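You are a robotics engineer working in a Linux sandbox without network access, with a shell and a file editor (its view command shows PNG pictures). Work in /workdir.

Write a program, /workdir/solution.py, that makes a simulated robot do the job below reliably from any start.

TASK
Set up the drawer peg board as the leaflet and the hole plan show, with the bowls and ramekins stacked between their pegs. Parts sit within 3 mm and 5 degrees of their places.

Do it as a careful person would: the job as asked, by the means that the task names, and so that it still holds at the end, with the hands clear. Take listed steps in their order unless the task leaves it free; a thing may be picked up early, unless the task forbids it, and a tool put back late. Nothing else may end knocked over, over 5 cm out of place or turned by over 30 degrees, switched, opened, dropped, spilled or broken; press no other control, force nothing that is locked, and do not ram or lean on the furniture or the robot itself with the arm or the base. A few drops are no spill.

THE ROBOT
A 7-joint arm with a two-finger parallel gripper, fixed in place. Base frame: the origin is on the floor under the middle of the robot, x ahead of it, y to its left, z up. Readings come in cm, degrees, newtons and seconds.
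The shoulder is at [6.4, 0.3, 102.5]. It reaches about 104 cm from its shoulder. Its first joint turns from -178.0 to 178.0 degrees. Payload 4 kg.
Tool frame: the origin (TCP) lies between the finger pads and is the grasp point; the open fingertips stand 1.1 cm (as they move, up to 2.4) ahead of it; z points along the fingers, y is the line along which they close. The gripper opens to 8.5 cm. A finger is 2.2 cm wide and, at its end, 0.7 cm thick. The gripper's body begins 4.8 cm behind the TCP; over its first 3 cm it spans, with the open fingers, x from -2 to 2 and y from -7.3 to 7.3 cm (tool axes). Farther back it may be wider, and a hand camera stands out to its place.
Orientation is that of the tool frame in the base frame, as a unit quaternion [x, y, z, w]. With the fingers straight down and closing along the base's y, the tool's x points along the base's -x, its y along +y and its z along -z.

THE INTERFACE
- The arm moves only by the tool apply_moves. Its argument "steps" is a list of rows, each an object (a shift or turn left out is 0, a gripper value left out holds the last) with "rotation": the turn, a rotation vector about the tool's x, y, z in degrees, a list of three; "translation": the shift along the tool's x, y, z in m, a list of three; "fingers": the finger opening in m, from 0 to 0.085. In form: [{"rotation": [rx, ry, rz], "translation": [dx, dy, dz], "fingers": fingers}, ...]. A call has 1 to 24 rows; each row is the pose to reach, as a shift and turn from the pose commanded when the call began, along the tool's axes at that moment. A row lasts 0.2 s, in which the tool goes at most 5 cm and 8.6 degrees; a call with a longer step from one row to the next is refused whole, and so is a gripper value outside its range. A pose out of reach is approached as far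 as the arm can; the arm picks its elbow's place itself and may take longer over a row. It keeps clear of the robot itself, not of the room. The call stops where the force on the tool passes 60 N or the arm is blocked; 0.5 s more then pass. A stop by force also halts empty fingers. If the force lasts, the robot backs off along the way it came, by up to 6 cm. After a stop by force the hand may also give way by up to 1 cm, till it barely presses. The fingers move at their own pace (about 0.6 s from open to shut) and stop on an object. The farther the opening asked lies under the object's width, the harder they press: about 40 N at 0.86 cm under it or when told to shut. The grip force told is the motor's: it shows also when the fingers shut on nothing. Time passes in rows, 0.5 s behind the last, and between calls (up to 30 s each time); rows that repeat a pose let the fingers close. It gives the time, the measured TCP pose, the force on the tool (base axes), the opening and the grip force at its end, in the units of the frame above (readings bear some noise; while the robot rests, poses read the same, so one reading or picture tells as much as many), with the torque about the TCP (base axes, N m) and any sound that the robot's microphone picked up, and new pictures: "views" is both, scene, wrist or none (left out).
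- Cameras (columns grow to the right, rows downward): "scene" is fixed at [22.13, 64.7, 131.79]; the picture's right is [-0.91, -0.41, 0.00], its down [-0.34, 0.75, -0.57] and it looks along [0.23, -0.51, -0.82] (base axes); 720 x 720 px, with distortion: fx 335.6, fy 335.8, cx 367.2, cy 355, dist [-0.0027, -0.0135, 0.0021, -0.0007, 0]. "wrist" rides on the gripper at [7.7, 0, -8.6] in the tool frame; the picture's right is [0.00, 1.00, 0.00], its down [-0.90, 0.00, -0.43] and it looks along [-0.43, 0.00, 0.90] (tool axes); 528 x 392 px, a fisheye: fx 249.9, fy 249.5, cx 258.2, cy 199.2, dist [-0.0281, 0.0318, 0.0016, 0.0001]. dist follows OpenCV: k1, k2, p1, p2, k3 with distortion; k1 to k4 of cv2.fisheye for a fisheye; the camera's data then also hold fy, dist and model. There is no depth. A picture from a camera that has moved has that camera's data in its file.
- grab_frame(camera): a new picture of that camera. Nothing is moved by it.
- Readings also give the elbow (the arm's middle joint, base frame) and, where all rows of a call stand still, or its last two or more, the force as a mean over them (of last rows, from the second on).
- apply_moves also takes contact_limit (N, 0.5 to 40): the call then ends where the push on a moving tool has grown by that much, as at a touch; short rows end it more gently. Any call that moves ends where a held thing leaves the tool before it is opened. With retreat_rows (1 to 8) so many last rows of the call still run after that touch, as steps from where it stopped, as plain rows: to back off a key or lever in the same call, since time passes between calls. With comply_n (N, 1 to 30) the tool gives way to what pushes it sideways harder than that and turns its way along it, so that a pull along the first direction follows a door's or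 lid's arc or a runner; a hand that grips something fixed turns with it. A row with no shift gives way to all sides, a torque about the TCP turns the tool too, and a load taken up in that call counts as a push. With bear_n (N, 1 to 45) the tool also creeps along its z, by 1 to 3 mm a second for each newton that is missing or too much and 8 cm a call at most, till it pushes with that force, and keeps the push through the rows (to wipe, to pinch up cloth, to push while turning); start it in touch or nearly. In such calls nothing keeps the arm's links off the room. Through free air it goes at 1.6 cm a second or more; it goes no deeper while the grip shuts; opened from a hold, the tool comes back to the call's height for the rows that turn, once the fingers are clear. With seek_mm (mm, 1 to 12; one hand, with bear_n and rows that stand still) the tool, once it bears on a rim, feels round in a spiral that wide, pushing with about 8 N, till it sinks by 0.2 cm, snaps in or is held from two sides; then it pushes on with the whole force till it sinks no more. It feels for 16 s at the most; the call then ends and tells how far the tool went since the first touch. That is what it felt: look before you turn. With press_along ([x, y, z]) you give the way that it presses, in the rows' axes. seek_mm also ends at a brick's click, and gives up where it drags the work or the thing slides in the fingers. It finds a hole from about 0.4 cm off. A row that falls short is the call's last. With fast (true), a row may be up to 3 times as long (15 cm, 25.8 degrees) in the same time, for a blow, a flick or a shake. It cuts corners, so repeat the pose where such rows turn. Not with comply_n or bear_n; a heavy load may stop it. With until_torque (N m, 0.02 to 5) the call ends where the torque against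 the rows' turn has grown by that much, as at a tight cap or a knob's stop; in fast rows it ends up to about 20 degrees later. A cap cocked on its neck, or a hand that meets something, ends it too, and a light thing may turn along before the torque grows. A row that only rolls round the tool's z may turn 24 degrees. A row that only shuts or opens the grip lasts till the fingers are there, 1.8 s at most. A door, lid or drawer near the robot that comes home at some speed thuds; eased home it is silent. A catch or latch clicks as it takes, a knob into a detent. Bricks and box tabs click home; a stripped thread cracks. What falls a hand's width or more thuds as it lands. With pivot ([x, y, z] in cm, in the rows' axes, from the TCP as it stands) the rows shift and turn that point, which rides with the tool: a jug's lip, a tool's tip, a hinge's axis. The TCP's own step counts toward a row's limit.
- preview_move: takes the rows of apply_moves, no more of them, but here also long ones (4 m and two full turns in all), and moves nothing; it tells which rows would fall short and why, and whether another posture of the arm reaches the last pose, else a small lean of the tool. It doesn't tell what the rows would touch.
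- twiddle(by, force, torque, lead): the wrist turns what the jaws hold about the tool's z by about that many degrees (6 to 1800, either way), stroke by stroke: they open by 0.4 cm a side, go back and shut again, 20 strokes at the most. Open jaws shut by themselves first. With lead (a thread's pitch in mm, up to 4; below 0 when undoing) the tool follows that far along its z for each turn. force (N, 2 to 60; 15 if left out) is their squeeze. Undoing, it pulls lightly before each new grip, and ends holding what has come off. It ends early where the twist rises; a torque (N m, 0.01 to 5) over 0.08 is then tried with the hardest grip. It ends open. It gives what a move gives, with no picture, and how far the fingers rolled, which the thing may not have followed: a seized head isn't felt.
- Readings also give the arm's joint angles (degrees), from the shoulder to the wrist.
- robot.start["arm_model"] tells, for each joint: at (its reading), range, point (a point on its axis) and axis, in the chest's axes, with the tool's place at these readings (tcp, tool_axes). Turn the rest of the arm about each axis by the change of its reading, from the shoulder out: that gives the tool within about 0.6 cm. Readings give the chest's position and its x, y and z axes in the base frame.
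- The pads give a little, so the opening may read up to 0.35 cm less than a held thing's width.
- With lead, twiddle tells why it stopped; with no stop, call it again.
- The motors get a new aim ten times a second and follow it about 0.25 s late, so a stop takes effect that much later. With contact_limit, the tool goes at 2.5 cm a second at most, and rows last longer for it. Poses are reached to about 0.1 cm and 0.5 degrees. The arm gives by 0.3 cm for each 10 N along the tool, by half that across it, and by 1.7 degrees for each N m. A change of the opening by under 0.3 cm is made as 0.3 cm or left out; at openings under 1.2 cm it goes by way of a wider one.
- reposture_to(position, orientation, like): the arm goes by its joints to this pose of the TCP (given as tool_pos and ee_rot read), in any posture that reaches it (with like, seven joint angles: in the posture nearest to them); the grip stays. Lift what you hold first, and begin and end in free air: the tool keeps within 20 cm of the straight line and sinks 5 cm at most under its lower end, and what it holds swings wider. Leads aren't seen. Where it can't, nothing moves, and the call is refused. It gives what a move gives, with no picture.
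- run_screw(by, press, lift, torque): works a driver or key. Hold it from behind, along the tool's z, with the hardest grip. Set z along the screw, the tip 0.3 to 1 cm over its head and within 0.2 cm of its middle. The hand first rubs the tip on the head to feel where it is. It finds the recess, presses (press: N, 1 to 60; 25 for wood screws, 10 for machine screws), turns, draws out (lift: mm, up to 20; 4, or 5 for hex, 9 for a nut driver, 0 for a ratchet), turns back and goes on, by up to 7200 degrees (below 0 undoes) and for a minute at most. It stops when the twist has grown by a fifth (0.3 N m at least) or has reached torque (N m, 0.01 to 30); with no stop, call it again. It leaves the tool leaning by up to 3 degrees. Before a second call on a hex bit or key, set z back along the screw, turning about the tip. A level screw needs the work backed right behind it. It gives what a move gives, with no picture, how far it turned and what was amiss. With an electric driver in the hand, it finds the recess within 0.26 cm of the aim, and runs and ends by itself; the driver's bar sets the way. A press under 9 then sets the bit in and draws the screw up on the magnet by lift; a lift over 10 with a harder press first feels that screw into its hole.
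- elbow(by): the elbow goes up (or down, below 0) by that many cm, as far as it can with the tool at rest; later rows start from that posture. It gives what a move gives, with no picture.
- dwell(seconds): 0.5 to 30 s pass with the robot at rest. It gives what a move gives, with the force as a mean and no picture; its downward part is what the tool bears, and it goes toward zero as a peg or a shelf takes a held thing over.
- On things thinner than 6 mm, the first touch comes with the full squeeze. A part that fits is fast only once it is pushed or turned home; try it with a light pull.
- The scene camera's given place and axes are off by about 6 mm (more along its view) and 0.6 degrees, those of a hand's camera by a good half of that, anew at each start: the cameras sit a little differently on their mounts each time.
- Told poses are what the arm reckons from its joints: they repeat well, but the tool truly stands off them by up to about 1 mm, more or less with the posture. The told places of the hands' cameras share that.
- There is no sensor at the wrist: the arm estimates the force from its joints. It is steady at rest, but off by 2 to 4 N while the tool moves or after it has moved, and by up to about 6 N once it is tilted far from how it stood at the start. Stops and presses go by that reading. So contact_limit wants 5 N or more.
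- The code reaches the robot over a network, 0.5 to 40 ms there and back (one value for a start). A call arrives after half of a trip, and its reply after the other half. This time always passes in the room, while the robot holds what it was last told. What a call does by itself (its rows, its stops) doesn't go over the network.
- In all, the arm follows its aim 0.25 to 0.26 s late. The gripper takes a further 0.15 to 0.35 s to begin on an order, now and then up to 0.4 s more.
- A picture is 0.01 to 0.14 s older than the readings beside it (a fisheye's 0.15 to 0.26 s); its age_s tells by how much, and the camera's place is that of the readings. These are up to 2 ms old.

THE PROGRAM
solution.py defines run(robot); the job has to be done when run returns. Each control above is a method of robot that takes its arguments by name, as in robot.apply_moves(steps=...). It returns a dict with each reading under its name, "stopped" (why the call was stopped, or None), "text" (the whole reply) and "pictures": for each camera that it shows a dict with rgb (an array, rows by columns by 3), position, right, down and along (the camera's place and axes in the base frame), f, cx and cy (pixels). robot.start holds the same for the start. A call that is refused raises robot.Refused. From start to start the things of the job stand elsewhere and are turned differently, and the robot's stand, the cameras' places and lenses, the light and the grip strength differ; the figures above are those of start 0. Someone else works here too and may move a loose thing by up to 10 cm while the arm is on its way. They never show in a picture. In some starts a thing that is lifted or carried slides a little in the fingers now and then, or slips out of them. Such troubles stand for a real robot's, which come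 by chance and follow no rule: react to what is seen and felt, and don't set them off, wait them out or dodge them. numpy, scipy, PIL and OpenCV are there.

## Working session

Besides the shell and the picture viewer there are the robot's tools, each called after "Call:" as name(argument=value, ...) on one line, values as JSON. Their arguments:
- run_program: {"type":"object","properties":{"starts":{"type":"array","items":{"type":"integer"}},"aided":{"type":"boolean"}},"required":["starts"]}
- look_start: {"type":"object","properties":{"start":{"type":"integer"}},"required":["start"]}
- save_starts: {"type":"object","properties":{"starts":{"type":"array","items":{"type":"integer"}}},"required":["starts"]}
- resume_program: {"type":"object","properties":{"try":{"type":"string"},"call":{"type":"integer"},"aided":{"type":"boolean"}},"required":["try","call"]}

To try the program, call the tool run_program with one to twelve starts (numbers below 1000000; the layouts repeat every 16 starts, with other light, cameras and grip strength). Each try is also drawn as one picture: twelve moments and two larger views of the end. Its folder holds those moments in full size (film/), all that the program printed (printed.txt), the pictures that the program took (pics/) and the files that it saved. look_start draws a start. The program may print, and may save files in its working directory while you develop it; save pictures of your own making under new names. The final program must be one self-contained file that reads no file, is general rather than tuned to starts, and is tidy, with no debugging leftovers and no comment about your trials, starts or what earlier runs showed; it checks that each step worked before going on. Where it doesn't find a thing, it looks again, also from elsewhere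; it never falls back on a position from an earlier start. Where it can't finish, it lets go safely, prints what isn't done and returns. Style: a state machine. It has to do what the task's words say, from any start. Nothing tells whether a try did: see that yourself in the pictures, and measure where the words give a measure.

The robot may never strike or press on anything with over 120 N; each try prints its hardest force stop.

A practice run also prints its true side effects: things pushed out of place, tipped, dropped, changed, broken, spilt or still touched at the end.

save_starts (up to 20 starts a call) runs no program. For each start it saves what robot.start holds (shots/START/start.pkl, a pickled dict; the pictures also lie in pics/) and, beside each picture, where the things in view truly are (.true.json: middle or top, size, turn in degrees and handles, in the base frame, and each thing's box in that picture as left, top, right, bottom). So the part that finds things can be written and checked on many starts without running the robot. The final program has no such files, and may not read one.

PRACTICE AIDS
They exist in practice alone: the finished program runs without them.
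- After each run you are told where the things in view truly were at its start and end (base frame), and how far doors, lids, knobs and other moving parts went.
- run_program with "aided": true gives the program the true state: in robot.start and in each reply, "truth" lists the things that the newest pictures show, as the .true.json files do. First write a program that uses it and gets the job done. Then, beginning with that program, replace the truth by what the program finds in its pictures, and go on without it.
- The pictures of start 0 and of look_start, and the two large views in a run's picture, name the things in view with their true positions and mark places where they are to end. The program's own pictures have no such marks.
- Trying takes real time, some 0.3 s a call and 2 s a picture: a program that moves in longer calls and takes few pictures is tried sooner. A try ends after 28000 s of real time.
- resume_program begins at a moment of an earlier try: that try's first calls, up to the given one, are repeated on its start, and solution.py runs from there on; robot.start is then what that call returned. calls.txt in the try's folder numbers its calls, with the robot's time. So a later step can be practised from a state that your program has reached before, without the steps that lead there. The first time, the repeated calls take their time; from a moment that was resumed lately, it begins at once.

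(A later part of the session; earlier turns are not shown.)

```bash
cd /workdir && cat src/50_arm.py src/60_room.py src/70_plan.py
```

```text
class Halted(Exception):
    """A move ended before its goal."""


class Arm:
    """Moves the arm by poses in the base frame, and keeps its commanded and its measured pose."""

    def __init__(self, robot):
        self.robot = robot
        model = robot.start["arm_model"]
        points = np.array(model["point"], float)
        self.shoulder = points[1] + robot.start["chest position"]
        self.upper_arm, self.forearm = np.linalg.norm(points[[3, 5]] - points[[1, 3]], axis=1)
        self.hand_length = np.linalg.norm(points[5] - model["tcp"])
        self.note(robot.start)
        self.aim, self.aim_axes = self.position, self.axes
        self.fingers = min(self.opening, WIDE)

    def note(self, reply):
        self.reply = reply
        self.position = np.array(reply["tool_pos"], float)
        self.axes = Rotation.from_quat(reply["ee_rot"]).as_matrix()
        self.opening = float(reply["opening"])

    def azimuth(self, point):
        return heading(point - self.shoulder)

    def joints_for(self, position, axes, slack=2.5):
        """Joint angles for a pose with the elbow straight up, or None where the arm cannot well take it."""
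        wrist = position - self.hand_length * axes[:, 2] - self.shoulder
        span, a, b = np.linalg.norm(wrist), self.upper_arm, self.forearm
        if not 0.39 * (a + b) < span < a + b - slack or np.hypot(*wrist[:2]) < 18:
            return None
        bend = np.degrees(np.arccos((span ** 2 - a * a - b * b) / (2 * a * b)))
        tilt = np.degrees(np.arccos(wrist[2] / span) - np.arccos((span ** 2 + a * a - b * b) / (2 * a * span)))
        hand = (turn("z", heading(wrist)) @ turn("y", tilt + bend)).T @ axes @ turn("z", 180)
        swing = (heading(hand[:, 2]) + 90) % 180 - 90 if hand[2, 2] < 0.98 else 0.0
        hand = turn("z", -swing) @ hand
        nod = np.degrees(np.arctan2(hand[0, 2], hand[2, 2]))
        roll = -heading((turn("y", -nod) @ hand)[:, 0])
        if abs(nod) > 110 or abs(roll) > 160:
            return None
        return np.array([heading(wrist), tilt, 0.0, bend, -swing, nod, roll])

    def elbow_offset(self):
        """How far the elbow has wandered sideways."""
        outward = turn("z", self.azimuth(self.position - self.hand_length * self.axes[:, 2]))
        return abs((self.reply["elbow"] - self.shoulder) @ outward[:, 1])

    def flipped(self):
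        """Whether the wrist has turned over, as it may when it passes through straight."""
        return abs(self.reply["joint angles"][4]) > 110

    def rows(self, poses):
        return [{"translation": ((position - self.aim) @ self.aim_axes / 100).tolist(),
                 "rotation": Rotation.from_matrix(self.aim_axes.T @ axes).as_rotvec(degrees=True).tolist(),
                 "fingers": self.fingers / 100} for position, axes in poses]

    def can_follow(self, path):
        return "fall short" not in self.robot.preview_move(steps=self.rows(path))["text"]

    def send(self, poses, **options):
        self.note(self.robot.apply_moves(steps=self.rows(poses), **options))
        self.aim, self.aim_axes = poses[-1]
        return self.reply["stopped"]

    def halt(self, why):
        self.aim, self.aim_axes = self.position, self.axes
        raise Halted(why)

    def go(self, *path, step=4.0, picture=False):
        """Moves through poses (position, axes), easing in and out of each; may end with a sharp picture.

        Swinging a slanted hand makes the elbow wander, so the move goes in stretches and the elbow is raised between.
        """
        poses = between([(self.aim, self.aim_axes), *path], step)
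        poses += poses[-1:] * (3 if picture else 0)
        while poses:
            if self.elbow_offset() > 9:
                self.note(self.robot.elbow(by=30))
            swing = np.degrees(np.cumsum(np.linalg.norm(np.diff([self.aim_axes[:, 2]] + [a[:, 2] for _, a in poses], axis=0), axis=1)))
            count = min(24, len(poses) if swing[-1] < 36 else int(np.searchsorted(swing, 26)))
            stretch, poses = poses[:count], poses[count:]
            stopped = self.send(stretch, **{"views": "wrist"} if picture and not poses else {})
            if stopped or np.linalg.norm(self.position - self.aim) > 1.2 or angle_between(self.axes, self.aim_axes) > 4:
                self.halt(stopped or "the arm fell short")
        self.aim = self.aim + 0.2 * (self.position - self.aim)

    def shift(self, by, **options):
        self.go((self.aim + by, self.aim_axes), **options)

    def feel(self, by, limit, step=0.5):
        """Moves slowly in a straight line, up to a touch of `limit` newtons; tells whether there was one."""
        start, way, force = self.aim, unit(by), np.array(self.reply["wrist_force"])
        count = min(23, int(np.linalg.norm(by) / step) + 1)
        poses = [(start + by * (k + 1) / count, self.aim_axes) for k in range(count)]
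        stopped = self.send(poses + poses[-1:], contact_limit=limit)
        if stopped and "now the measured" in stopped:
            self.halt(stopped)
        if stopped:
            self.aim = start + way * ((self.position - start) @ way)
        return bool(stopped) or (force - self.reply["wrist_force"]) @ way > 6.5

    def bring(self, point, target, limit, step=0.5):
        """Feels its way until a point that rides with the tool is at the target; tells of a touch."""
        return self.feel(target - (self.aim + self.position) / 2 - self.axes @ point, limit, step)

    def grip(self, opening):
        self.fingers = opening
        self.send([(self.aim, self.aim_axes)] * 2)

    def repose(self, position, axes):
        """Goes to a pose by the joints, into the posture with the elbow straight up."""
        like = self.joints_for(position, axes, 0.5)
        if like is None:
            raise Halted("no posture for the pose")
        self.note(self.robot.reposture_to(position=position.tolist(), like=like.tolist(),
                                          orientation=Rotation.from_matrix(axes).as_quat().tolist()))
        self.aim, self.aim_axes = position, axes
        if self.reply["stopped"]:
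            self.halt(self.reply["stopped"])


PEG_HOLES = "A1 C1 A4 C4 C5 C7 E5 E7 A8 B7 B9 C8".split()
STACKS = {BLUE: (2, (-10.0, -4.0)), TEAL: (3, (4.0, 4.0)), RAMEKIN: (3, (12.0, -4.0))}
BOARD_THICKNESS = 1.5


class Slab(NamedTuple):
    """A flat block on the table, by the middle of its top."""
    centre: np.ndarray
    axes: np.ndarray
    half_size: tuple

    def beside(self, points):
        """How far the points are outside its plan; below zero inside."""
        return (np.abs((points - self.centre) @ self.axes[:, :2]) - self.half_size).max(-1)

    def distance(self, points):
        return np.maximum(self.beside(points), points[..., 2] - self.centre[2])


class Room:
    """What is known of the table: the board, the parts on it and beside it, the rack, and all else."""

    def __init__(self, board):
        self.board = board
        self.seated = set()
        self.stacked = dict.fromkeys(STACKS, 0)
        self.loose = []
        self.rack = None
        self.clutter = None
        self.on_table = np.zeros((0, 2))
        self.backdrop = []

    @property
    def table(self):
        return self.board.centre[2] - BOARD_THICKNESS

    def plate(self):
        return Slab(self.board.point([0, -0.25, 0]), self.board.axes, (18.5, 10.75))

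    def slabs(self):
        return [self.plate()] + ([self.rack] if self.rack else [])

    def on_board(self, part):
        return self.plate().beside(part.middle) < 0

    def peg_at(self, hole):
        return Part(PEG, self.board.hole(hole) + PEG.height * UP)

    def dish_at(self, kind, level):
        return Part(kind, self.board.point([*STACKS[kind][1], kind.height + level * kind.step]))

    def parts(self):
        return ([self.peg_at(hole) for hole in self.seated] + self.loose
                + [self.dish_at(kind, level) for kind, count in self.stacked.items() for level in range(count)])

    def ceiling(self):
        """The height above which the way is free."""
        return max([self.board.centre[2] + PEG.height] + [part.surface()[:, 2].max() for part in self.parts()])

    def missing(self):
        """What is still to do, in the leaflet's order: the kind, and its hole or its level in the stack."""
        return ([(PEG, hole) for hole in PEG_HOLES if hole not in self.seated]
                + [(kind, level) for kind, (count, _) in STACKS.items() for level in range(self.stacked[kind], count)])

    def place_of(self, kind, slot):
        return self.peg_at(slot) if kind is PEG else self.dish_at(kind, slot)

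    def clutter_gap(self, points):
        """The least gap between these points and the things that are no part of the job, up to 6 cm."""
        return 6.0 if self.clutter is None else min(6.0, self.clutter.query(points, distance_upper_bound=6)[0].min())

    def clearance(self, points, ignored=()):
        """The least gap between these points and anything known; flat ground counts as a little farther."""
        points = points[points[:, 2] < self.table + 30]
        if not len(points):
            return 9.0
        gaps = [points[:, 2].min() - self.table + 0.5] + [slab.distance(points).min() + 0.5 for slab in self.slabs()]
        gaps.append(self.clutter_gap(points) - 1.0)
        low = points[points[:, 2] < self.board.centre[2] + 13]
        for part in self.parts() if len(low) else ():
            near = low[np.abs(low[:, :2] - part.middle[:2]).max(1) < 9]
            if len(near) and not any(part is other or np.allclose(part.top, other.top) for other in ignored):
                gaps.append(part.distance(near).min())
        return float(min(gaps))

    def note_rack(self, pegs):
        tops = np.array([peg.top for peg in pegs])
        axes = turn("z", heading(np.linalg.svd(tops - tops.mean(0))[2][0]))
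        along = (tops - tops.mean(0)) @ axes[:, 0]
        centre = tops.mean(0) + axes[:, 0] * (along.max() + along.min()) / 2 - PEG.height * UP
        self.rack = Slab(centre, axes, (np.ptp(along) / 2 + 2.5, 2.2))

    def note_clutter(self, points):
        """Keeps those raised points that belong to no known part, with all that lies below them."""
        for slab in self.slabs():
            points = points[slab.beside(points) > 2.0]
        for part in self.parts():
            margin = np.where(points[:, 2] < self.table + 5.0, 2.5, 1.0)
            points = points[np.hypot(*(points - part.middle)[:, :2].T) > part.kind.radius + margin]
        points = points[cKDTree(points).query_ball_point(points, 2.5, return_length=True) >= 3]
        columns = np.concatenate([points - drop * UP for drop in (0, 2, 4, 6)])
        self.clutter = cKDTree(columns[columns[:, 2] > self.table + 0.5]) if len(points) else None

    def free_spots(self, radius):
        """Spots on the table or the board with bare ground this far round them, the roomiest first."""
        outline_points = [slab.centre + slab.axes @ [a * slab.half_size[0], b * slab.half_size[1], 0]
                          for slab in self.slabs() for a in (-1, 1) for b in (-1, 1)]
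        known = Delaunay(np.concatenate([self.on_table, np.array(outline_points)[:, :2]]))
        spots = plane_points(self.board.centre, self.board.axes, (45, 30), 0.4).reshape(-1, 3)
        spots = spots[known.find_simplex(spots[:, :2]) >= 0]
        plate = self.plate().beside(spots)
        spots[plate > 0, 2] = self.table
        room = [np.abs(plate)] + [slab.beside(spots) for slab in self.slabs()[1:]]
        room += [part.distance(spots * [1, 1, 0] + part.top[2] * UP) for part in self.parts()]
        if self.clutter is not None:
            room.append(self.clutter.query(spots + 2 * UP)[0] - 2.0)
        room = np.min(room, axis=0)
        order = np.argsort(-room)
        return spots[order][room[order] > radius]


class Stance(NamedTuple):
    """Where the hand takes or leaves a part, its opening there, and the way along which it comes and goes empty."""
    position: np.ndarray
    axes: np.ndarray
    opening: float
    way: np.ndarray
    cost: float = 0.0


BOWLS = BLUE, TEAL
PINCH_DEPTH = 0.9
SLIDE_ROOM = {PEG: PIN + 1.5, BLUE: 1.0, TEAL: 1.0, RAMEKIN: 1.0}
LET_GO = {PEG: 3.0, BLUE: 1.4, TEAL: 1.4, RAMEKIN: 6.3}


def pinch_point(bowl, side):
    """Where the middle between two fingers lies that pinch the rim on this side."""
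    return bowl.top + unit(side - (side @ bowl.up) * bowl.up) * (bowl.kind.radius - 0.27)


def pinch_depth(bowl):
    """How far the fingertips reach past the rim of a held bowl, given in the tool's frame."""
    return fingertip_reach(0.5) - pinch_point(bowl, -bowl.top * [0, 1, 0])[2]


def centred(part):
    """A part, in the tool's frame, as the shutting fingers move it to their middle."""
    if part.kind in BOWLS:
        return Part(part.kind, part.top - [0, pinch_point(part, -part.top * [0, 1, 0])[1], 0], part.up)
    return Part(part.kind, part.top * [1, 0, 1], unit(part.up * [1, 0, 1]))


def bowl_grasps(bowl, outward, nested):
    """Pinches of the rim, with the fingers along the wall; shallow and narrow ones for a bowl that sits in another."""
    tilt = righting(UP, bowl.up)
    depth, opening = (0.6, 1.3) if nested else (PINCH_DEPTH, 2.6)
    for swing in range(-120, 121, 15):
        for side in (1, -1):
            axes = tilt @ hand_axes(outward + swing + 90 * side, 0, side * WALL_SLOPE)
            lip = pinch_point(bowl, -tilt @ turn("z", outward + swing)[:, 0])
            position = lip + (depth - fingertip_reach(0.5)) * axes[:, 2]
            yield Stance(position, axes, opening, axes[:, 2], abs(swing) / 30 + 0.7 * (side < 0))


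def upright_grasps(part, outward, facings):
    """Grips across the top of a standing peg or ramekin."""
    tilt = righting(UP, part.up)
    for pitch in range(0, 41, 5):
        for facing in facings:
            axes = tilt @ hand_axes(facing, pitch)
            if part.kind is PEG:
                position, opening = part.top - 0.8 * part.up, 3.4
            else:
                position, opening = part.top - 0.9 * part.up - 1.3 * axes[:, 2], 7.0
            yield Stance(position, axes, opening, -part.up, pitch / 5 + abs(wrap(facing - outward)) / 60)


def lying_grasps(peg, to_stand_up):
    """Grips across a lying peg: slanted ones at its top, by which it can be stood up, or else any."""
    if to_stand_up:
        options = [(0, pitch, 1.6, abs(pitch - 55) / 10) for pitch in range(35, 61, 5)]
    else:
        options = [(swing, pitch, along, abs(pitch) / 20 + abs(along - 4) / 2) for swing in (0, 180)
                   for pitch in (-15, 0, 15, 30, 45) for along in (1.2, 2.6, 4.0, 5.4, 6.8)]
    for swing, pitch, along, cost in options:
        axes = hand_axes(heading(-peg.up) + swing, pitch)
        sine, cosine = np.sin(np.radians(pitch)), np.cos(np.radians(pitch))
        x = -0.6 * np.clip(pitch / 30, -1, 1)
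        on_pad = np.array([x, 0.0, fingertip_reach(2.0) - (0.75 - (1.1 - abs(x)) * abs(sine)) / cosine])
        for opening in (3.4, 2.7):
            yield Stance(peg.top - along * peg.up - axes @ on_pad, axes, opening, -UP, cost + 3.4 - opening)


class Planner:
    """Chooses poses and paths that the arm reaches and that keep the hand clear of everything."""

    def __init__(self, arm, room, camera):
        self.arm, self.room, self.camera = arm, room, camera
        self.failed = []

    def hand(self, opening):
        return hand_points(round(opening, 1), tuple(self.camera))

    def rated(self, stance, ignored, least, spare):
        """The stance with the cost of its tightness and awkwardness added, or None if it will not do.

        It needs a gap of `least` to all things and some reach left; with `spare`, a little more of each.
        """
        above = stance.position - 3 * stance.way
        above = np.array([*above[:2], max(above[2], stance.position[2] + 10)])
        joints = self.arm.joints_for(stance.position, stance.axes, 2.0 + spare)
        if joints is None or self.arm.joints_for(above, stance.axes, 2.0 + spare) is None:
            return None
        hand = self.hand(stance.opening) @ stance.axes.T
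        stops = [stance.position - back * stance.way for back in (0, 1.5, 3)] + [stance.position + 2 * UP, (above + stance.position) / 2]
        swept = np.concatenate([hand + stop for stop in stops])
        gap = self.room.clearance(swept, ignored)
        if gap < least + 0.15 * spare:
            return None
        tightness = 5 * max(0.0, 0.9 - gap) + 0.5 * max(0.0, 5.0 - self.room.clutter_gap(swept))
        repeats = sum(2 * (angle_between(stance.axes, other.axes) < 12) + 3 * (stance.axes[:, 1] @ other.axes[:, 1]) ** 2
                      for other in self.failed if np.linalg.norm(stance.position - other.position) < 2.5)
        awkwardness = abs(joints[6]) / 150 + abs(joints[4]) / 60 + max(0.0, 12 - joints[5] * np.cos(np.radians(joints[4]))) / 4
        return stance._replace(cost=stance.cost + awkwardness + tightness + repeats)

    def ranked(self, stances, ignored, least, spare=False):
        rated = (self.rated(stance, ignored, least, spare) for stance in stances)
        return sorted((stance for stance in rated if stance), key=lambda stance: stance.cost)

    def grasps(self, part, direct=True):
        room, outward = self.room, self.arm.azimuth(part.top)
        below = [other for other in room.parts() if other.kind is part.kind and flat_distance(other.top, part.top) < 1.5
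                 and 0 < part.top[2] - other.top[2] < 1.6 * part.kind.step]
        if part.kind in BOWLS:
            return self.ranked(bowl_grasps(part, outward, bool(below)), [part, *below], 0.15 if below else 0.3)
        if part.kind is PEG and part.lean > 45:
            return self.ranked(lying_grasps(part, direct), [part], 0.3)
        if part.kind is RAMEKIN and flat_distance(part.top, room.dish_at(RAMEKIN, 0).top) < 1.0:
            return self.ranked(upright_grasps(part, outward, room.board.yaw + np.arange(45, 360, 90)), [part, *below], -0.4)
        return self.ranked(upright_grasps(part, outward, outward + np.arange(-120, 121, 30)), [part, *below], 0.3)

    def nudge(self, dish, place, beyond):
        """A stance astride the rim, from which one pad can push a dish toward its place, and that push; or None."""
        room, off, opening, gap = self.room, (dish.top - place.top) * [1, 1, 0], 2.4, 0.35
        level_axis = turn("z", self.arm.azimuth(dish.top))[:, 1]
        stances = []
        for angle, facing, slant in product(room.board.yaw + np.arange(0, 360, 7.5), (90, -90), (0, 10, 20)):
            side = turn("z", angle)[:, 0]
            if side @ unit(off) > 0.7:
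                axes = spin(-np.radians(slant) * level_axis) @ hand_axes(angle + facing)
                pad = np.array([0, np.sign(facing) * opening / 2, fingertip_reach(opening) - 0.5])
                stances.append(Stance(dish.top + (dish.kind.radius + gap) * side - axes @ pad, axes, opening, -UP,
                                      12 * (1 - side @ unit(off)) + slant / 5))
        stack = [room.dish_at(dish.kind, level) for level in range(room.stacked[dish.kind])]
        for stance in self.ranked(stances, stack, -0.2 if dish.kind is RAMEKIN else 0.3):
            side = unit(stance.axes[:, 1] * [1, 1, 0]) * np.sign(stance.axes[:, 1] @ off)
            return stance, -(gap + off @ side + beyond) * side
        return None

    def stance_for(self, held, goal, axes):
        """The stance, turned as little as can be from `axes`, that puts the held part on its goal."""
        axes = righting(axes @ held.up, goal.up) @ axes
        way = axes[:, 2] if held.kind in BOWLS else -UP
        return Stance(goal.top - axes @ held.top, axes, LET_GO[held.kind], way)

    def placing(self, held, goal, axes, origin=None):
        """The best stance for putting a held part on its goal, or None. Planned ahead, the part is still at `origin`."""
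        if goal.lean > 45:
            options = [turn("z", heading(goal.up) - heading(axes @ held.up)) @ axes]
        else:
            axes = self.stance_for(held, goal, axes).axes
            square = self.room.board.yaw - heading(axes[:, 1])
            options = [turn("z", square + angle) @ axes for angle in range(0, 360, 15)]
        below = [self.room.dish_at(held.kind, level) for level in range(self.room.stacked.get(held.kind, 0))]
        stances = self.ranked((self.stance_for(held, goal, option) for option in options), below + [origin] * bool(origin),
                              -0.4 if held.kind is RAMEKIN else 0.05, bool(origin))
        return stances[0] if stances else None

    def direct(self, part, goal):
        """The best grasp by which the part can go straight to its goal, or None."""
        hopeless = set()
        for grasp in self.grasps(part):
            held = part.within(grasp.position, grasp.axes)
            key = tuple(np.round(held.up, 2) + 0.0)
            if key not in hopeless and self.placing(held, goal, grasp.axes, part):
                return grasp
            hopeless.add(key)
        return None

    def rests(self, kind, lying):
        """Ways in which a part of this kind could rest somewhere else for a while."""
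        for spot in self.room.free_spots(3.0 if lying else kind.radius + 1.0)[:40]:
            for swing in (0, -40, 40, -80, 80) if lying else (0,):
                up = -turn("z", self.arm.azimuth(spot) + swing)[:, 0] if lying else UP
                rest = Part(kind, spot + (kind.radius * UP + kind.height / 2 * up if lying else kind.height * UP), up)
                if not lying or all(slab.distance(rest.surface()).min() > -0.1 for slab in self.room.slabs()):
                    yield rest

    def relay(self, held, axes, goal, origin=None):
        """A rest for a held part from which it can go straight to its goal (if it has one), or None."""
        lying = held.kind is PEG
        for rest in self.rests(held.kind, lying):
            if goal and not lying and flat_distance(rest.top, self.arm.shoulder) > 68:
                continue
            if (self.room.clearance(rest.surface() + UP, [origin] * bool(origin)) > 1.0 and self.placing(held, rest, axes, origin)
                    and (goal is None or self.direct(rest, goal))):
                return rest
        return None

    def path(self, position, axes, held):
        """Poses that lead to this one: straight if that is clear, else over the top of everything."""
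        arm, room = self.arm, self.room
        cloud = self.hand(max(arm.fingers, arm.opening))
        if held:
            cloud = np.concatenate([cloud, held.surface(), [held.foot - SLIDE_ROOM[held.kind] * UP]])
        ends = [(arm.aim, arm.aim_axes), (position, axes)]
        twists = [wrap(heading((righting(a[:, 2], -UP) @ a)[:, 0]) - arm.azimuth(p)) for p, a in ends]
        level = room.ceiling() + 1.2 - min((cloud @ a.T)[:, 2].min() for _, a in ends)
        needed = min(1.0, *(room.clearance(p + cloud @ a.T) - 0.2 for p, a in ends))
        options = [[ends[1]]] if abs(twists[1] - twists[0]) < 100 and flat_distance(arm.aim, position) < 30 else []
        for rise, pull in ((0, 0), (2, 8), (6, 16)):
            first, last = (np.array([*p[:2], max(p[2], level + rise)]) for p, _ in ends)
            middle = (first + last) / 2
            outward = unit((middle - arm.shoulder) * [1, 1, 0])
            middle += outward * (max(flat_distance(middle, arm.shoulder) - pull, 36.0) - flat_distance(middle, arm.shoulder))
            slant = righting(-UP, unit(arm.aim_axes[:, 2] + axes[:, 2]))
            turning = [(middle, slant @ hand_axes(arm.azimuth(middle) + np.mean(twists)))]
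            plain = pull == 0 and abs(twists[1] - twists[0]) < 100 and flat_distance((first + last) / 2, arm.shoulder) > 30
            options.append([(first, arm.aim_axes), *([] if plain else turning), (last, axes), ends[1]])
        best = None
        for path in options:
            poses = between([ends[0], *path], 2.5)
            gap = min(room.clearance(p + cloud @ a.T) for p, a in poses)
            if gap >= needed and all(arm.joints_for(p, a, 1.0) is not None for p, a in path[1:]):
                return path
            if len(path) > 1 and (best is None or gap > best[0] + 0.3):
                best = gap, path
        return best[1]

    def hover(self, stance, held=None):
        """The position above a stance at which the hand and its load are clear of everything."""
        cloud = self.hand(stance.opening) if held is None else np.concatenate([self.hand(stance.opening), held.surface()])
        depth = -(cloud @ stance.axes.T)[:, 2].min() + (SLIDE_ROOM[held.kind] if held else 0.0)
        above = stance.position - (0 if held else 3) * stance.way
        return np.array([*above[:2], max(above[2], self.room.ceiling() + 1.3 + depth)])

    def vantage(self, point, pitch, aside=0.0):
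        """A pose with the camera at this point, or as near to it as the arm gets."""
        axes = hand_axes(self.arm.azimuth(point), pitch)
        outward = turn("z", self.arm.azimuth(point))[:, 0]
        position = point - axes @ self.camera
        for shift in sorted(range(-40, 21, 2), key=abs):
            pose = position + shift * outward, axes
            if (self.arm.joints_for(*pose, 4.0) is not None and self.room.clearance(pose[0] + self.hand(WIDE) @ axes.T) > 2.0
                    and flat_distance(pose[0] - self.arm.hand_length * axes[:, 2], self.arm.shoulder) > 23):
                return pose[0] + aside * axes[:, 1], axes
        raise Halted("no vantage point")
```

```bash
cd /workdir && cat src/10_geometry.py src/25_hand.py src/30_colour.py src/48_survey.py
```

```text
from collections import Counter
from copy import copy
from enum import Enum, auto
from functools import lru_cache
from itertools import product
from typing import NamedTuple

import cv2
import numpy as np
from scipy.optimize import least_squares
from scipy.spatial import Delaunay, cKDTree
from scipy.spatial.transform import Rotation

UP = np.array([0.0, 0.0, 1.0])
PITCH = 4.0
HOLE_RADIUS = 0.43
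GRID = np.array([[PITCH * (c - 4), PITCH * (r - 2), 0.0] for r in range(5) for c in range(9)])
DOTS = GRID + 0.06 * UP


def turn(axis, degrees):
    return spin(np.radians(degrees) * np.eye(3)["xyz".index(axis)])


def spin(rotation_vector):
    return cv2.Rodrigues(np.asarray(rotation_vector, float))[0]


def unit(v):
    return v / np.linalg.norm(v, axis=-1, keepdims=True)


def dot(a, b):
    return (a * b).sum(-1, keepdims=True)


def circle(normal, count):
    """Unit vectors all round, square to the normal."""
    a = unit(np.cross(normal, [0.6, 0.8, 0.0] if abs(normal[2]) > 0.3 else UP))
    angle = np.arange(count) * 2 * np.pi / count
    return np.outer(np.cos(angle), a) + np.outer(np.sin(angle), np.cross(normal, a))


def wrap(degrees):
    return (degrees + 180.0) % 360.0 - 180.0


def heading(v):
    return float(np.degrees(np.arctan2(v[1], v[0])))


def flat_distance(a, b):
    return float(np.hypot(a[0] - b[0], a[1] - b[1]))


def angle_between(a, b):
    return float(np.degrees(np.arccos(np.clip((np.trace(a.T @ b) - 1) / 2, -1, 1))))


def righting(direction, wanted):
    """The smallest turn that brings one direction onto another."""
    axis = np.cross(direction, wanted)
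    size = np.linalg.norm(axis)
    return spin(axis / max(size, 1e-9) * np.arctan2(size, direction @ wanted))


def between(path, step):
    """Poses at most `step` cm and 7.5 degrees apart along a path of poses, slowing down at each of them."""
    poses = []
    for (position, axes), (goal, goal_axes) in zip(path, path[1:]):
        swing = Rotation.from_matrix(axes.T @ goal_axes).as_rotvec()
        count = int(max(np.linalg.norm(goal - position) / step, np.degrees(np.linalg.norm(swing)) / 7.5) + 0.999)
        pace = np.array([0.5, *np.ones(count - 1), 0.5, 0.0] if count > 1 else [1.0, 0.0])
        poses += [(position + part * (goal - position), axes @ spin(part * swing)) for part in np.cumsum(pace) / pace.sum()]
    return poses


def hand_axes(facing, pitch=0.0, roll=0.0):
    """Tool axes with the fingers down and the camera on the side of the compass angle `facing`.

    A pitch swings the fingertips toward the camera's side, a roll toward the tool's +y.
    """
    return turn("z", facing) @ np.diag([1.0, -1.0, -1.0]) @ turn("y", pitch) @ turn("x", -roll)


class View:
    """A picture with its camera; `mount` corrects the told place (turn and shift in camera axes)."""

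    def __init__(self, picture, mount=np.zeros(6)):
        self.picture = picture
        self.rgb = np.asarray(picture["rgb"], np.float32)
        u, _, vt = np.linalg.svd(np.array([picture["right"], picture["down"], picture["along"]], float).T)
        self.told_axes = u @ vt
        self.told_place = np.array(picture["position"], float)
        self.focal = np.array([picture["f"], picture.get("fy", picture["f"])], float)
        self.middle = np.array([picture["cx"], picture["cy"]], float)
        self.dist = np.zeros(5)
        told = np.asarray(picture.get("dist", []), float)
        self.dist[:len(told)] = told
        self.fisheye = picture.get("model") == "fisheye"
        self.clear = np.ones(self.rgb.shape[:2], np.uint8)
        self.set_mount(mount)

    def set_mount(self, mount):
        self.axes = self.told_axes @ spin(mount[:3])
        self.place = self.told_place + self.told_axes @ mount[3:]

    def project(self, points):
        c = (np.asarray(points, float) - self.place) @ self.axes
        k = self.dist
        if self.fisheye:
            r = np.maximum(np.hypot(c[..., 0], c[..., 1]), 1e-9)
            t = np.minimum(np.arctan2(r, c[..., 2]), 1.6)
            t2 = t * t
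            plane = c[..., :2] * (t * (1 + t2 * (k[0] + t2 * (k[1] + t2 * (k[2] + t2 * k[3])))) / r)[..., None]
        else:
            plane = c[..., :2] / np.maximum(c[..., 2:], 1e-3)
            x, y = plane[..., 0], plane[..., 1]
            r2 = np.minimum(x * x + y * y, 3.0)
            gain = 1 + r2 * (k[0] + r2 * (k[1] + r2 * k[4]))
            x, y = np.clip(x, -3, 3), np.clip(y, -3, 3)
            plane = np.stack([x * gain + 2 * k[2] * x * y + k[3] * (r2 + 2 * x * x),
                              y * gain + 2 * k[3] * x * y + k[2] * (r2 + 2 * y * y)], -1)
        return plane * self.focal + self.middle

    def at_pixels(self, image, pixels):
        """Values of an image of this view at these pixels, and which of them are in clear sight."""
        shape = pixels.shape[:-1]
        grid = np.clip(pixels, -9, 9999).astype(np.float32).reshape(-1, shape[-1], 2)
        values = cv2.remap(image, grid, None, cv2.INTER_LINEAR, borderMode=cv2.BORDER_REPLICATE)
        seen = cv2.remap(self.clear, grid, None, cv2.INTER_NEAREST) > 0
        return values.reshape(shape + image.shape[2:]), seen.reshape(shape)

    def at(self, image, points):
        return self.at_pixels(image, self.project(points))


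class Board:
    """The peg board: the top of its middle hole, and the heading from column 1 to column 9."""

    def __init__(self, centre, yaw):
        self.centre = np.array(centre, float)
        self.yaw = float(yaw)
        self.axes = turn("z", yaw)

    def point(self, local):
        return self.centre + np.asarray(local, float) @ self.axes.T

    def local(self, points):
        return (np.asarray(points, float) - self.centre) @ self.axes

    def hole(self, name):
        return self.point(GRID[9 * "ABCDE".index(name[0]) + int(name[1]) - 1])


def plane_points(centre, axes, half_size, per_cm):
    """A raster of points on a level plane."""
    u, v = (np.arange(-int(h * per_cm), int(h * per_cm) + 1) / per_cm for h in half_size)
    return centre + u[None, :, None] * axes[:, 0] + v[:, None, None] * axes[:, 1]


def measure_holes(view, board):
    """Indices and exact pixels of those holes that show cleanly near where `board` puts them."""
    patch = plane_points(np.zeros(3), np.eye(3), (0.9, 0.9), 15)
    reach = np.hypot(patch[..., 0], patch[..., 1])
    ring = (reach > 0.66) & (reach < 0.86)
    spots = board.point(DOTS)
    red = np.ascontiguousarray(view.rgb[..., 0])
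    for window in (0.9, 0.75, 0.65, 0.65):
        values, seen = view.at(red, spots[:, None, None] + patch)
        wood = np.maximum(np.median(values[:, ring], axis=1), 1.0)[:, None, None]
        dark = np.clip((0.85 * wood - values) / (0.55 * wood), 0, 1) * (reach < window)
        area = dark.sum((1, 2))
        spots = spots + (dark[..., None] * patch).sum((1, 2)) / np.maximum(area, 1e-6)[:, None]
    radius = np.sqrt(area / np.pi) / 15
    clean = (values[:, ring] < 0.62 * wood[:, 0]).mean(1) < 0.03
    good = seen.all((1, 2)) & clean & (wood[:, 0, 0] > 45) & (0.5 * HOLE_RADIUS < radius) & (radius < 1.25 * HOLE_RADIUS)
    return np.flatnonzero(good), view.project(spots[good])


WIDE = 8.5


def fingertip_reach(opening):
    """How far the fingertips stand ahead of the TCP; they swing forward as they close."""
    return np.sqrt(5.75 ** 2 - (opening / 2 - 0.57) ** 2) - 3.3


def finger_parts(opening):
    """The fingers as prisms along the tool's x: (half width, corners in y and z)."""
    y, z = opening / 2, fingertip_reach(opening)
    driver = np.array([5.5, -6.35]) + opening / 8.5 * np.array([0.7, -2.35])
    one = [(1.1, [(y, z), (y + 0.8, z), (y + 0.8, z - 3.75), (y, z - 3.75)]),
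           (1.4, [(y, z - 3.6), (y + 1.3, z - 3.3), (y + 3.1, z - 4.7), (y + 3.1, z - 5.7), (y + 0.2, z - 5.7)]),
           (1.95, [(y + 0.05, z - 3.9), (y + 1.2, z - 3.9), (2.0, -8.6), (0.6, -8.6)]),
           (1.4, [(y + 3.1, z - 4.7), driver + [1.0, 0.6], driver + [1.0, -0.7], (2.5, -9.9), (2.0, -8.6),
                  (y + 1.2, z - 3.9)])]
    return [(half, np.array(corners) * [side, 1]) for half, corners in one for side in (-1, 1)]


def prism_points(half, corners, spacing):
    """Points along all edges of a prism."""
    ring = np.concatenate([np.linspace(a, b, int(np.linalg.norm(b - a) / spacing) + 2)[:-1]
                           for a, b in zip(corners, np.roll(corners, -1, 0))])
    return np.concatenate([np.column_stack([np.full(len(ring), x), ring]) for x in (-half, 0.0, half)])


def mask_hand(view, position, axes, opening):
    """Strikes the hand and the fisheye's black corners from the view's clear sight."""
    rows, columns = np.indices(view.clear.shape)
    view.clear = (np.hypot(columns - view.middle[0], rows - view.middle[1]) < 262).astype(np.uint8)
    hidden = np.zeros_like(view.clear)
    palm = (2.0, np.array([(-3.6, -5.9), (3.6, -5.9), (3.6, -9.5), (-3.6, -9.5)]))
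    for half, corners in finger_parts(opening) + [palm]:
        pixels = view.project(position + prism_points(half, corners, 1.0) @ axes.T)
        cv2.fillConvexPoly(hidden, cv2.convexHull(np.round(pixels).astype(np.int32)), 1)
    view.clear[cv2.dilate(hidden, np.ones((3, 3), np.uint8)) > 0] = 0
    return view


@lru_cache(maxsize=None)
def hand_points(opening, camera):
    """Points all over the fingers, the hand and its camera, in the tool's frame."""
    def block(low, high):
        return np.stack(np.meshgrid(*np.linspace(low, high, 4).T), -1).reshape(-1, 3)

    fingers = [prism_points(half, corners, 0.8) for half, corners in finger_parts(opening)]
    body = [(3.75 if depth < 15 else 4.7) * circle(UP, 18) - depth * UP for depth in np.arange(7.0, 34.0, 2.0)]
    fittings = [block(np.add(camera, [-1.7, -1.6, -2.4]), np.add(camera, [2.2, 1.6, 1.2])),
                block([3.5, -1.2, -12.0], [camera[0], 1.2, -9.5]), block([-5.6, -2.5, -13.0], [-3.0, 2.5, -8.8]),
                block([3.0, -4.5, -20.0], [8.0, 4.5, -15.0])]
    return np.concatenate(fingers + body + fittings)


def table_grey(view, board):
    """The colour of the bare table round the board, which serves as this camera's neutral."""
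    local = plane_points(np.array([0.0, -0.25, -1.5]), np.eye(3), (23.0, 15.0), 2).reshape(-1, 3)
    local = local[(np.abs(local[:, 0]) > 20.5) | (np.abs(local[:, 1]) > 13.0)]
    colours, seen = view.at(view.rgb, board.point(local))
    colours = colours[seen & (colours.min(1) > 30) & (colours.max(1) < 250)]
    tint = np.median(colours / colours[:, 1:2], axis=0)
    return tint / tint.mean()


def ramp(x, low, high):
    return np.clip((x - low) / (high - low), 0.0, 1.0)


def paint(view, grey):
    """Gives the view a soft mask and a strength image for each kind of part."""
    view.even = cv2.GaussianBlur(view.rgb, (0, 0), 0.6) / grey.astype(np.float32)
    r, g, b = cv2.split(view.even)
    soft = cv2.GaussianBlur(view.even, (0, 0), 0.7) + 4.0
    x, y = np.log(soft[..., 0] / soft[..., 1]), np.log(soft[..., 2] / soft[..., 1])
    lit = ramp(soft.max(2), 20, 32)
    view.mask = {
        "blue bowl": lit * ramp(y, 0.14, 0.26) * ramp(-x, 0.0, 0.08),
        "teal bowl": lit * ramp(-x, 0.14, 0.28) * ramp(y, -0.26, -0.16) * ramp(-y - 0.4 * x, -0.1, 0.0),
        "ramekin": lit * ramp(-y, 0.45, 0.62) * ramp(x, 0.03, 0.1) * ramp(-x - 0.12 * y, -0.36, -0.3),
        "peg": ramp(soft.max(2), 11, 17) * ramp(x + 0.35 * y, 0.05, 0.11) * ramp(y, -0.68, -0.54) * ramp(-x, -0.62, -0.5),
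    }
    view.tone = np.log(view.even + 12.0)
    view.strength = {"blue bowl": b - r, "teal bowl": g - r, "ramekin": g - 1.3 * b, "crest": r + g - 1.3 * b,
                     "peg": view.even}
    return view


def peak_place(response):
    """The exact place of the highest value in each row."""
    best = response[:, 1:-1].argmax(1) + 1
    rows = np.arange(len(response))
    left, top, right = (response[rows, best + k] for k in (-1, 0, 1))
    return best + np.clip(0.5 * (left - right) / np.minimum(left - 2 * top + right, -1e-6), -0.5, 0.5), top


def peaks(score, span, least):
    """Where an image is the highest within a square of this span, and above `least`."""
    return (score >= cv2.dilate(score, np.ones((span, span), np.uint8))) & (score > least)


def best_views(views, part, count=4):
    """The views that show most of the part, from steeply above and near by."""
    def merit(view):
        sight = unit(view.place - part.top)[2]
        shown = view.at(view.clear, part.surface()[:30])[1].mean()
        return shown * sight ** 2 * (sight > 0.55)

    merits = np.array([merit(view) for view in views])
    return [views[k] for k in np.argsort(-merits)[:count] if merits[k] > 0.15]


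def confirmed(part, least=0.55):
    """Whether the outline fitted in at least two views."""
    return (part.shares.mean(1) > least).sum() >= 2


def brownness(view, peg, depths):
    """The share of a peg's axis, at these depths below its top, that looks brown; NaN if out of sight."""
    aside = unit(np.cross(peg.up, view.place - peg.top))
    points = peg.top - np.asarray(depths)[:, None, None] * peg.up + np.array([-0.6, 0.0, 0.6])[:, None] * aside
    brown, seen = view.at(view.mask[PEG.name], points)
    return float(brown[seen].mean()) if seen.mean() > 0.5 else np.nan


def without(view, parts):
    """A copy of the view in which these parts count as out of sight."""
    view = copy(view)
    view.clear = view.clear.copy()
    hidden = np.zeros_like(view.clear)
    for part in parts:
        cv2.fillConvexPoly(hidden, cv2.convexHull(np.round(view.project(part.surface())).astype(np.int32)), 1)
    view.clear[cv2.dilate(hidden, np.ones((5, 5), np.uint8)) > 0] = 0
    return view


def peg_near(views, peg):
    """The peg that stands at about this place, or None. It is judged by its top, which nothing hides."""
    views = best_views(views, peg, 5)
    if not views:
        return None
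    fitted = fit_part(views, peg, (0.3, 0.3, 0.1, 0, 0, 0))
    shown = [shares[1] > 0.45 and brownness(view, fitted, (0.0, 0.7, 1.4, 2.1)) > 0.4
             for view, shares in zip(views, fitted.shares)]
    dbg("   peg near", peg.top, fitted.top - peg.top, shown, fitted.shares[:, 1])  # dbg
    return fitted if sum(shown) >= min(2, len(views)) and np.linalg.norm(fitted.top - peg.top) < 0.5 else None


def dish_near(views, dish, grounds=()):
    """The upright dish at about this place, or None. One that is close to one of the grounds stands on it."""
    views = best_views(views, dish)
    if len(views) < 2:
        return None
    dish = fit_part(views, dish, (1, 1, 1, 0, 0, 0))
    for ground in grounds:
        if abs(dish.foot[2] - ground) < 0.5:
            dish = fit_part(views, Part(dish.kind, [*dish.top[:2], ground + dish.kind.height]), LEVEL)
    return dish if confirmed(dish, 0.5) else None


def stack_top(views, places):
    """The highest dish near any of these places, which lie one above the other; or None."""
    for place in reversed(places):
        dish = dish_near(views, place)
        if dish and dish.top[2] > place.top[2] - 0.55 * place.kind.step:
            return dish
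    return None


def gather(guesses, confirm, known):
    """Those guessed parts that are none of the known ones, and that can be confirmed."""
    def is_new(part):
        return all(flat_distance(part.top, other.top) > 0.8 * (part.kind.radius + other.kind.radius) for other in known + found)

    found = []
    for guess in sorted(guesses, key=lambda part: -part.share):
        part = is_new(guess) and confirm(guess)
        if part and is_new(part):
            found.append(part)
    return found


def fallen_pegs(views, room):
    """Pegs that lie about, the clearest first. What was brown before any peg had fallen does not count."""
    views = [without(view, [part for part in room.parts() if part.kind is PEG and part.lean < 45]) for view in views]
    centre, found, tried = room.board.point([0, -5, 0.25]), [], []
    for view in views:
        for middle, direction in brown_bars(view, centre, room.board.axes, (52, 32)):
            guess = Part(PEG, middle + turn("z", direction)[:, 0] * PEG.height / 2, turn("z", direction)[:, 0])
            near = best_views(views, guess)
            if sum(brownness(other, guess, np.arange(1.0, 7.5)) > 0.3 for other in near) < max(2, len(near) - 1):
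                continue
            earlier = np.array([brownness(other, guess, np.arange(1.0, 7.5)) for other in best_views(room.backdrop, guess)])
            if (earlier > 0.25).sum() > (earlier <= 0.25).sum():
                continue
            if any(np.linalg.norm(middle - other) < 1.0 for other in tried) or any(peg.distance(middle) < 0.5 for peg in found):
                continue
            tried.append(middle)
            peg = settle_lying(near, middle, direction)
            brown = np.array([brownness(other, peg, np.arange(0.5, 8.0)) for other in near])
            crowded = room.clutter is not None and room.clutter.query(peg.middle + UP)[0] < 1.2
            dbg("   bar", room.board.local(peg.middle), round(peg.lean), peg.shares.mean(1), brown, crowded)  # dbg
            if ((peg.shares.mean(1) > 0.55) & (brown > 0.45)).sum() >= 2 and not crowded and peg.middle[2] > room.table + 0.4:
                found.append(peg)
    return sorted(found, key=lambda peg: -peg.shares.mean())


def take_stock(views, room):
    """Reads from the views which parts are in place, and where the others are."""
    board = room.board
    room.seated = {hole for hole in PEG_HOLES if peg_near(views, room.peg_at(hole))}
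    room.loose = []
    for kind, (count, _) in STACKS.items():
        places = [room.dish_at(kind, level) for level in range(count)]
        dish = stack_top(views, places)
        room.stacked[kind] = 0 if dish is None else int(np.clip(round((dish.top[2] - places[0].top[2]) / kind.step), 0, count - 1)) + 1
        if dish is not None and flat_distance(dish.top, places[0].top) > 0.6:
            room.stacked[kind] -= 1
            room.loose.append(dish)
    centre = board.point([0, -5, 0])
    if len(room.seated) < len(PEG_HOLES):
        guesses = [peg for view in views for peg in standing_pegs(view, centre + 7.9 * UP, board.axes, (45, 27))
                   if peg.share > 0.75]
        room.loose += gather(guesses, lambda peg: peg_near(views, peg), room.parts())[:len(PEG_HOLES) - len(room.seated)]
    for kind, (count, _) in STACKS.items():
        if room.stacked[kind] < count:
            guesses = [dish for view in views for dish in upright_dishes(view, kind, centre + (kind.height - 1.2) * UP, board.axes, (54, 34))
                       if dish.share > 0.4]
            dishes = gather(guesses, lambda dish: dish_near(views, dish, (room.table, board.centre[2])),
                            [part for part in room.parts() if part.kind is not PEG])
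            room.loose += [dish for dish in dishes if -0.7 < dish.foot[2] - room.table < 5.0]
```

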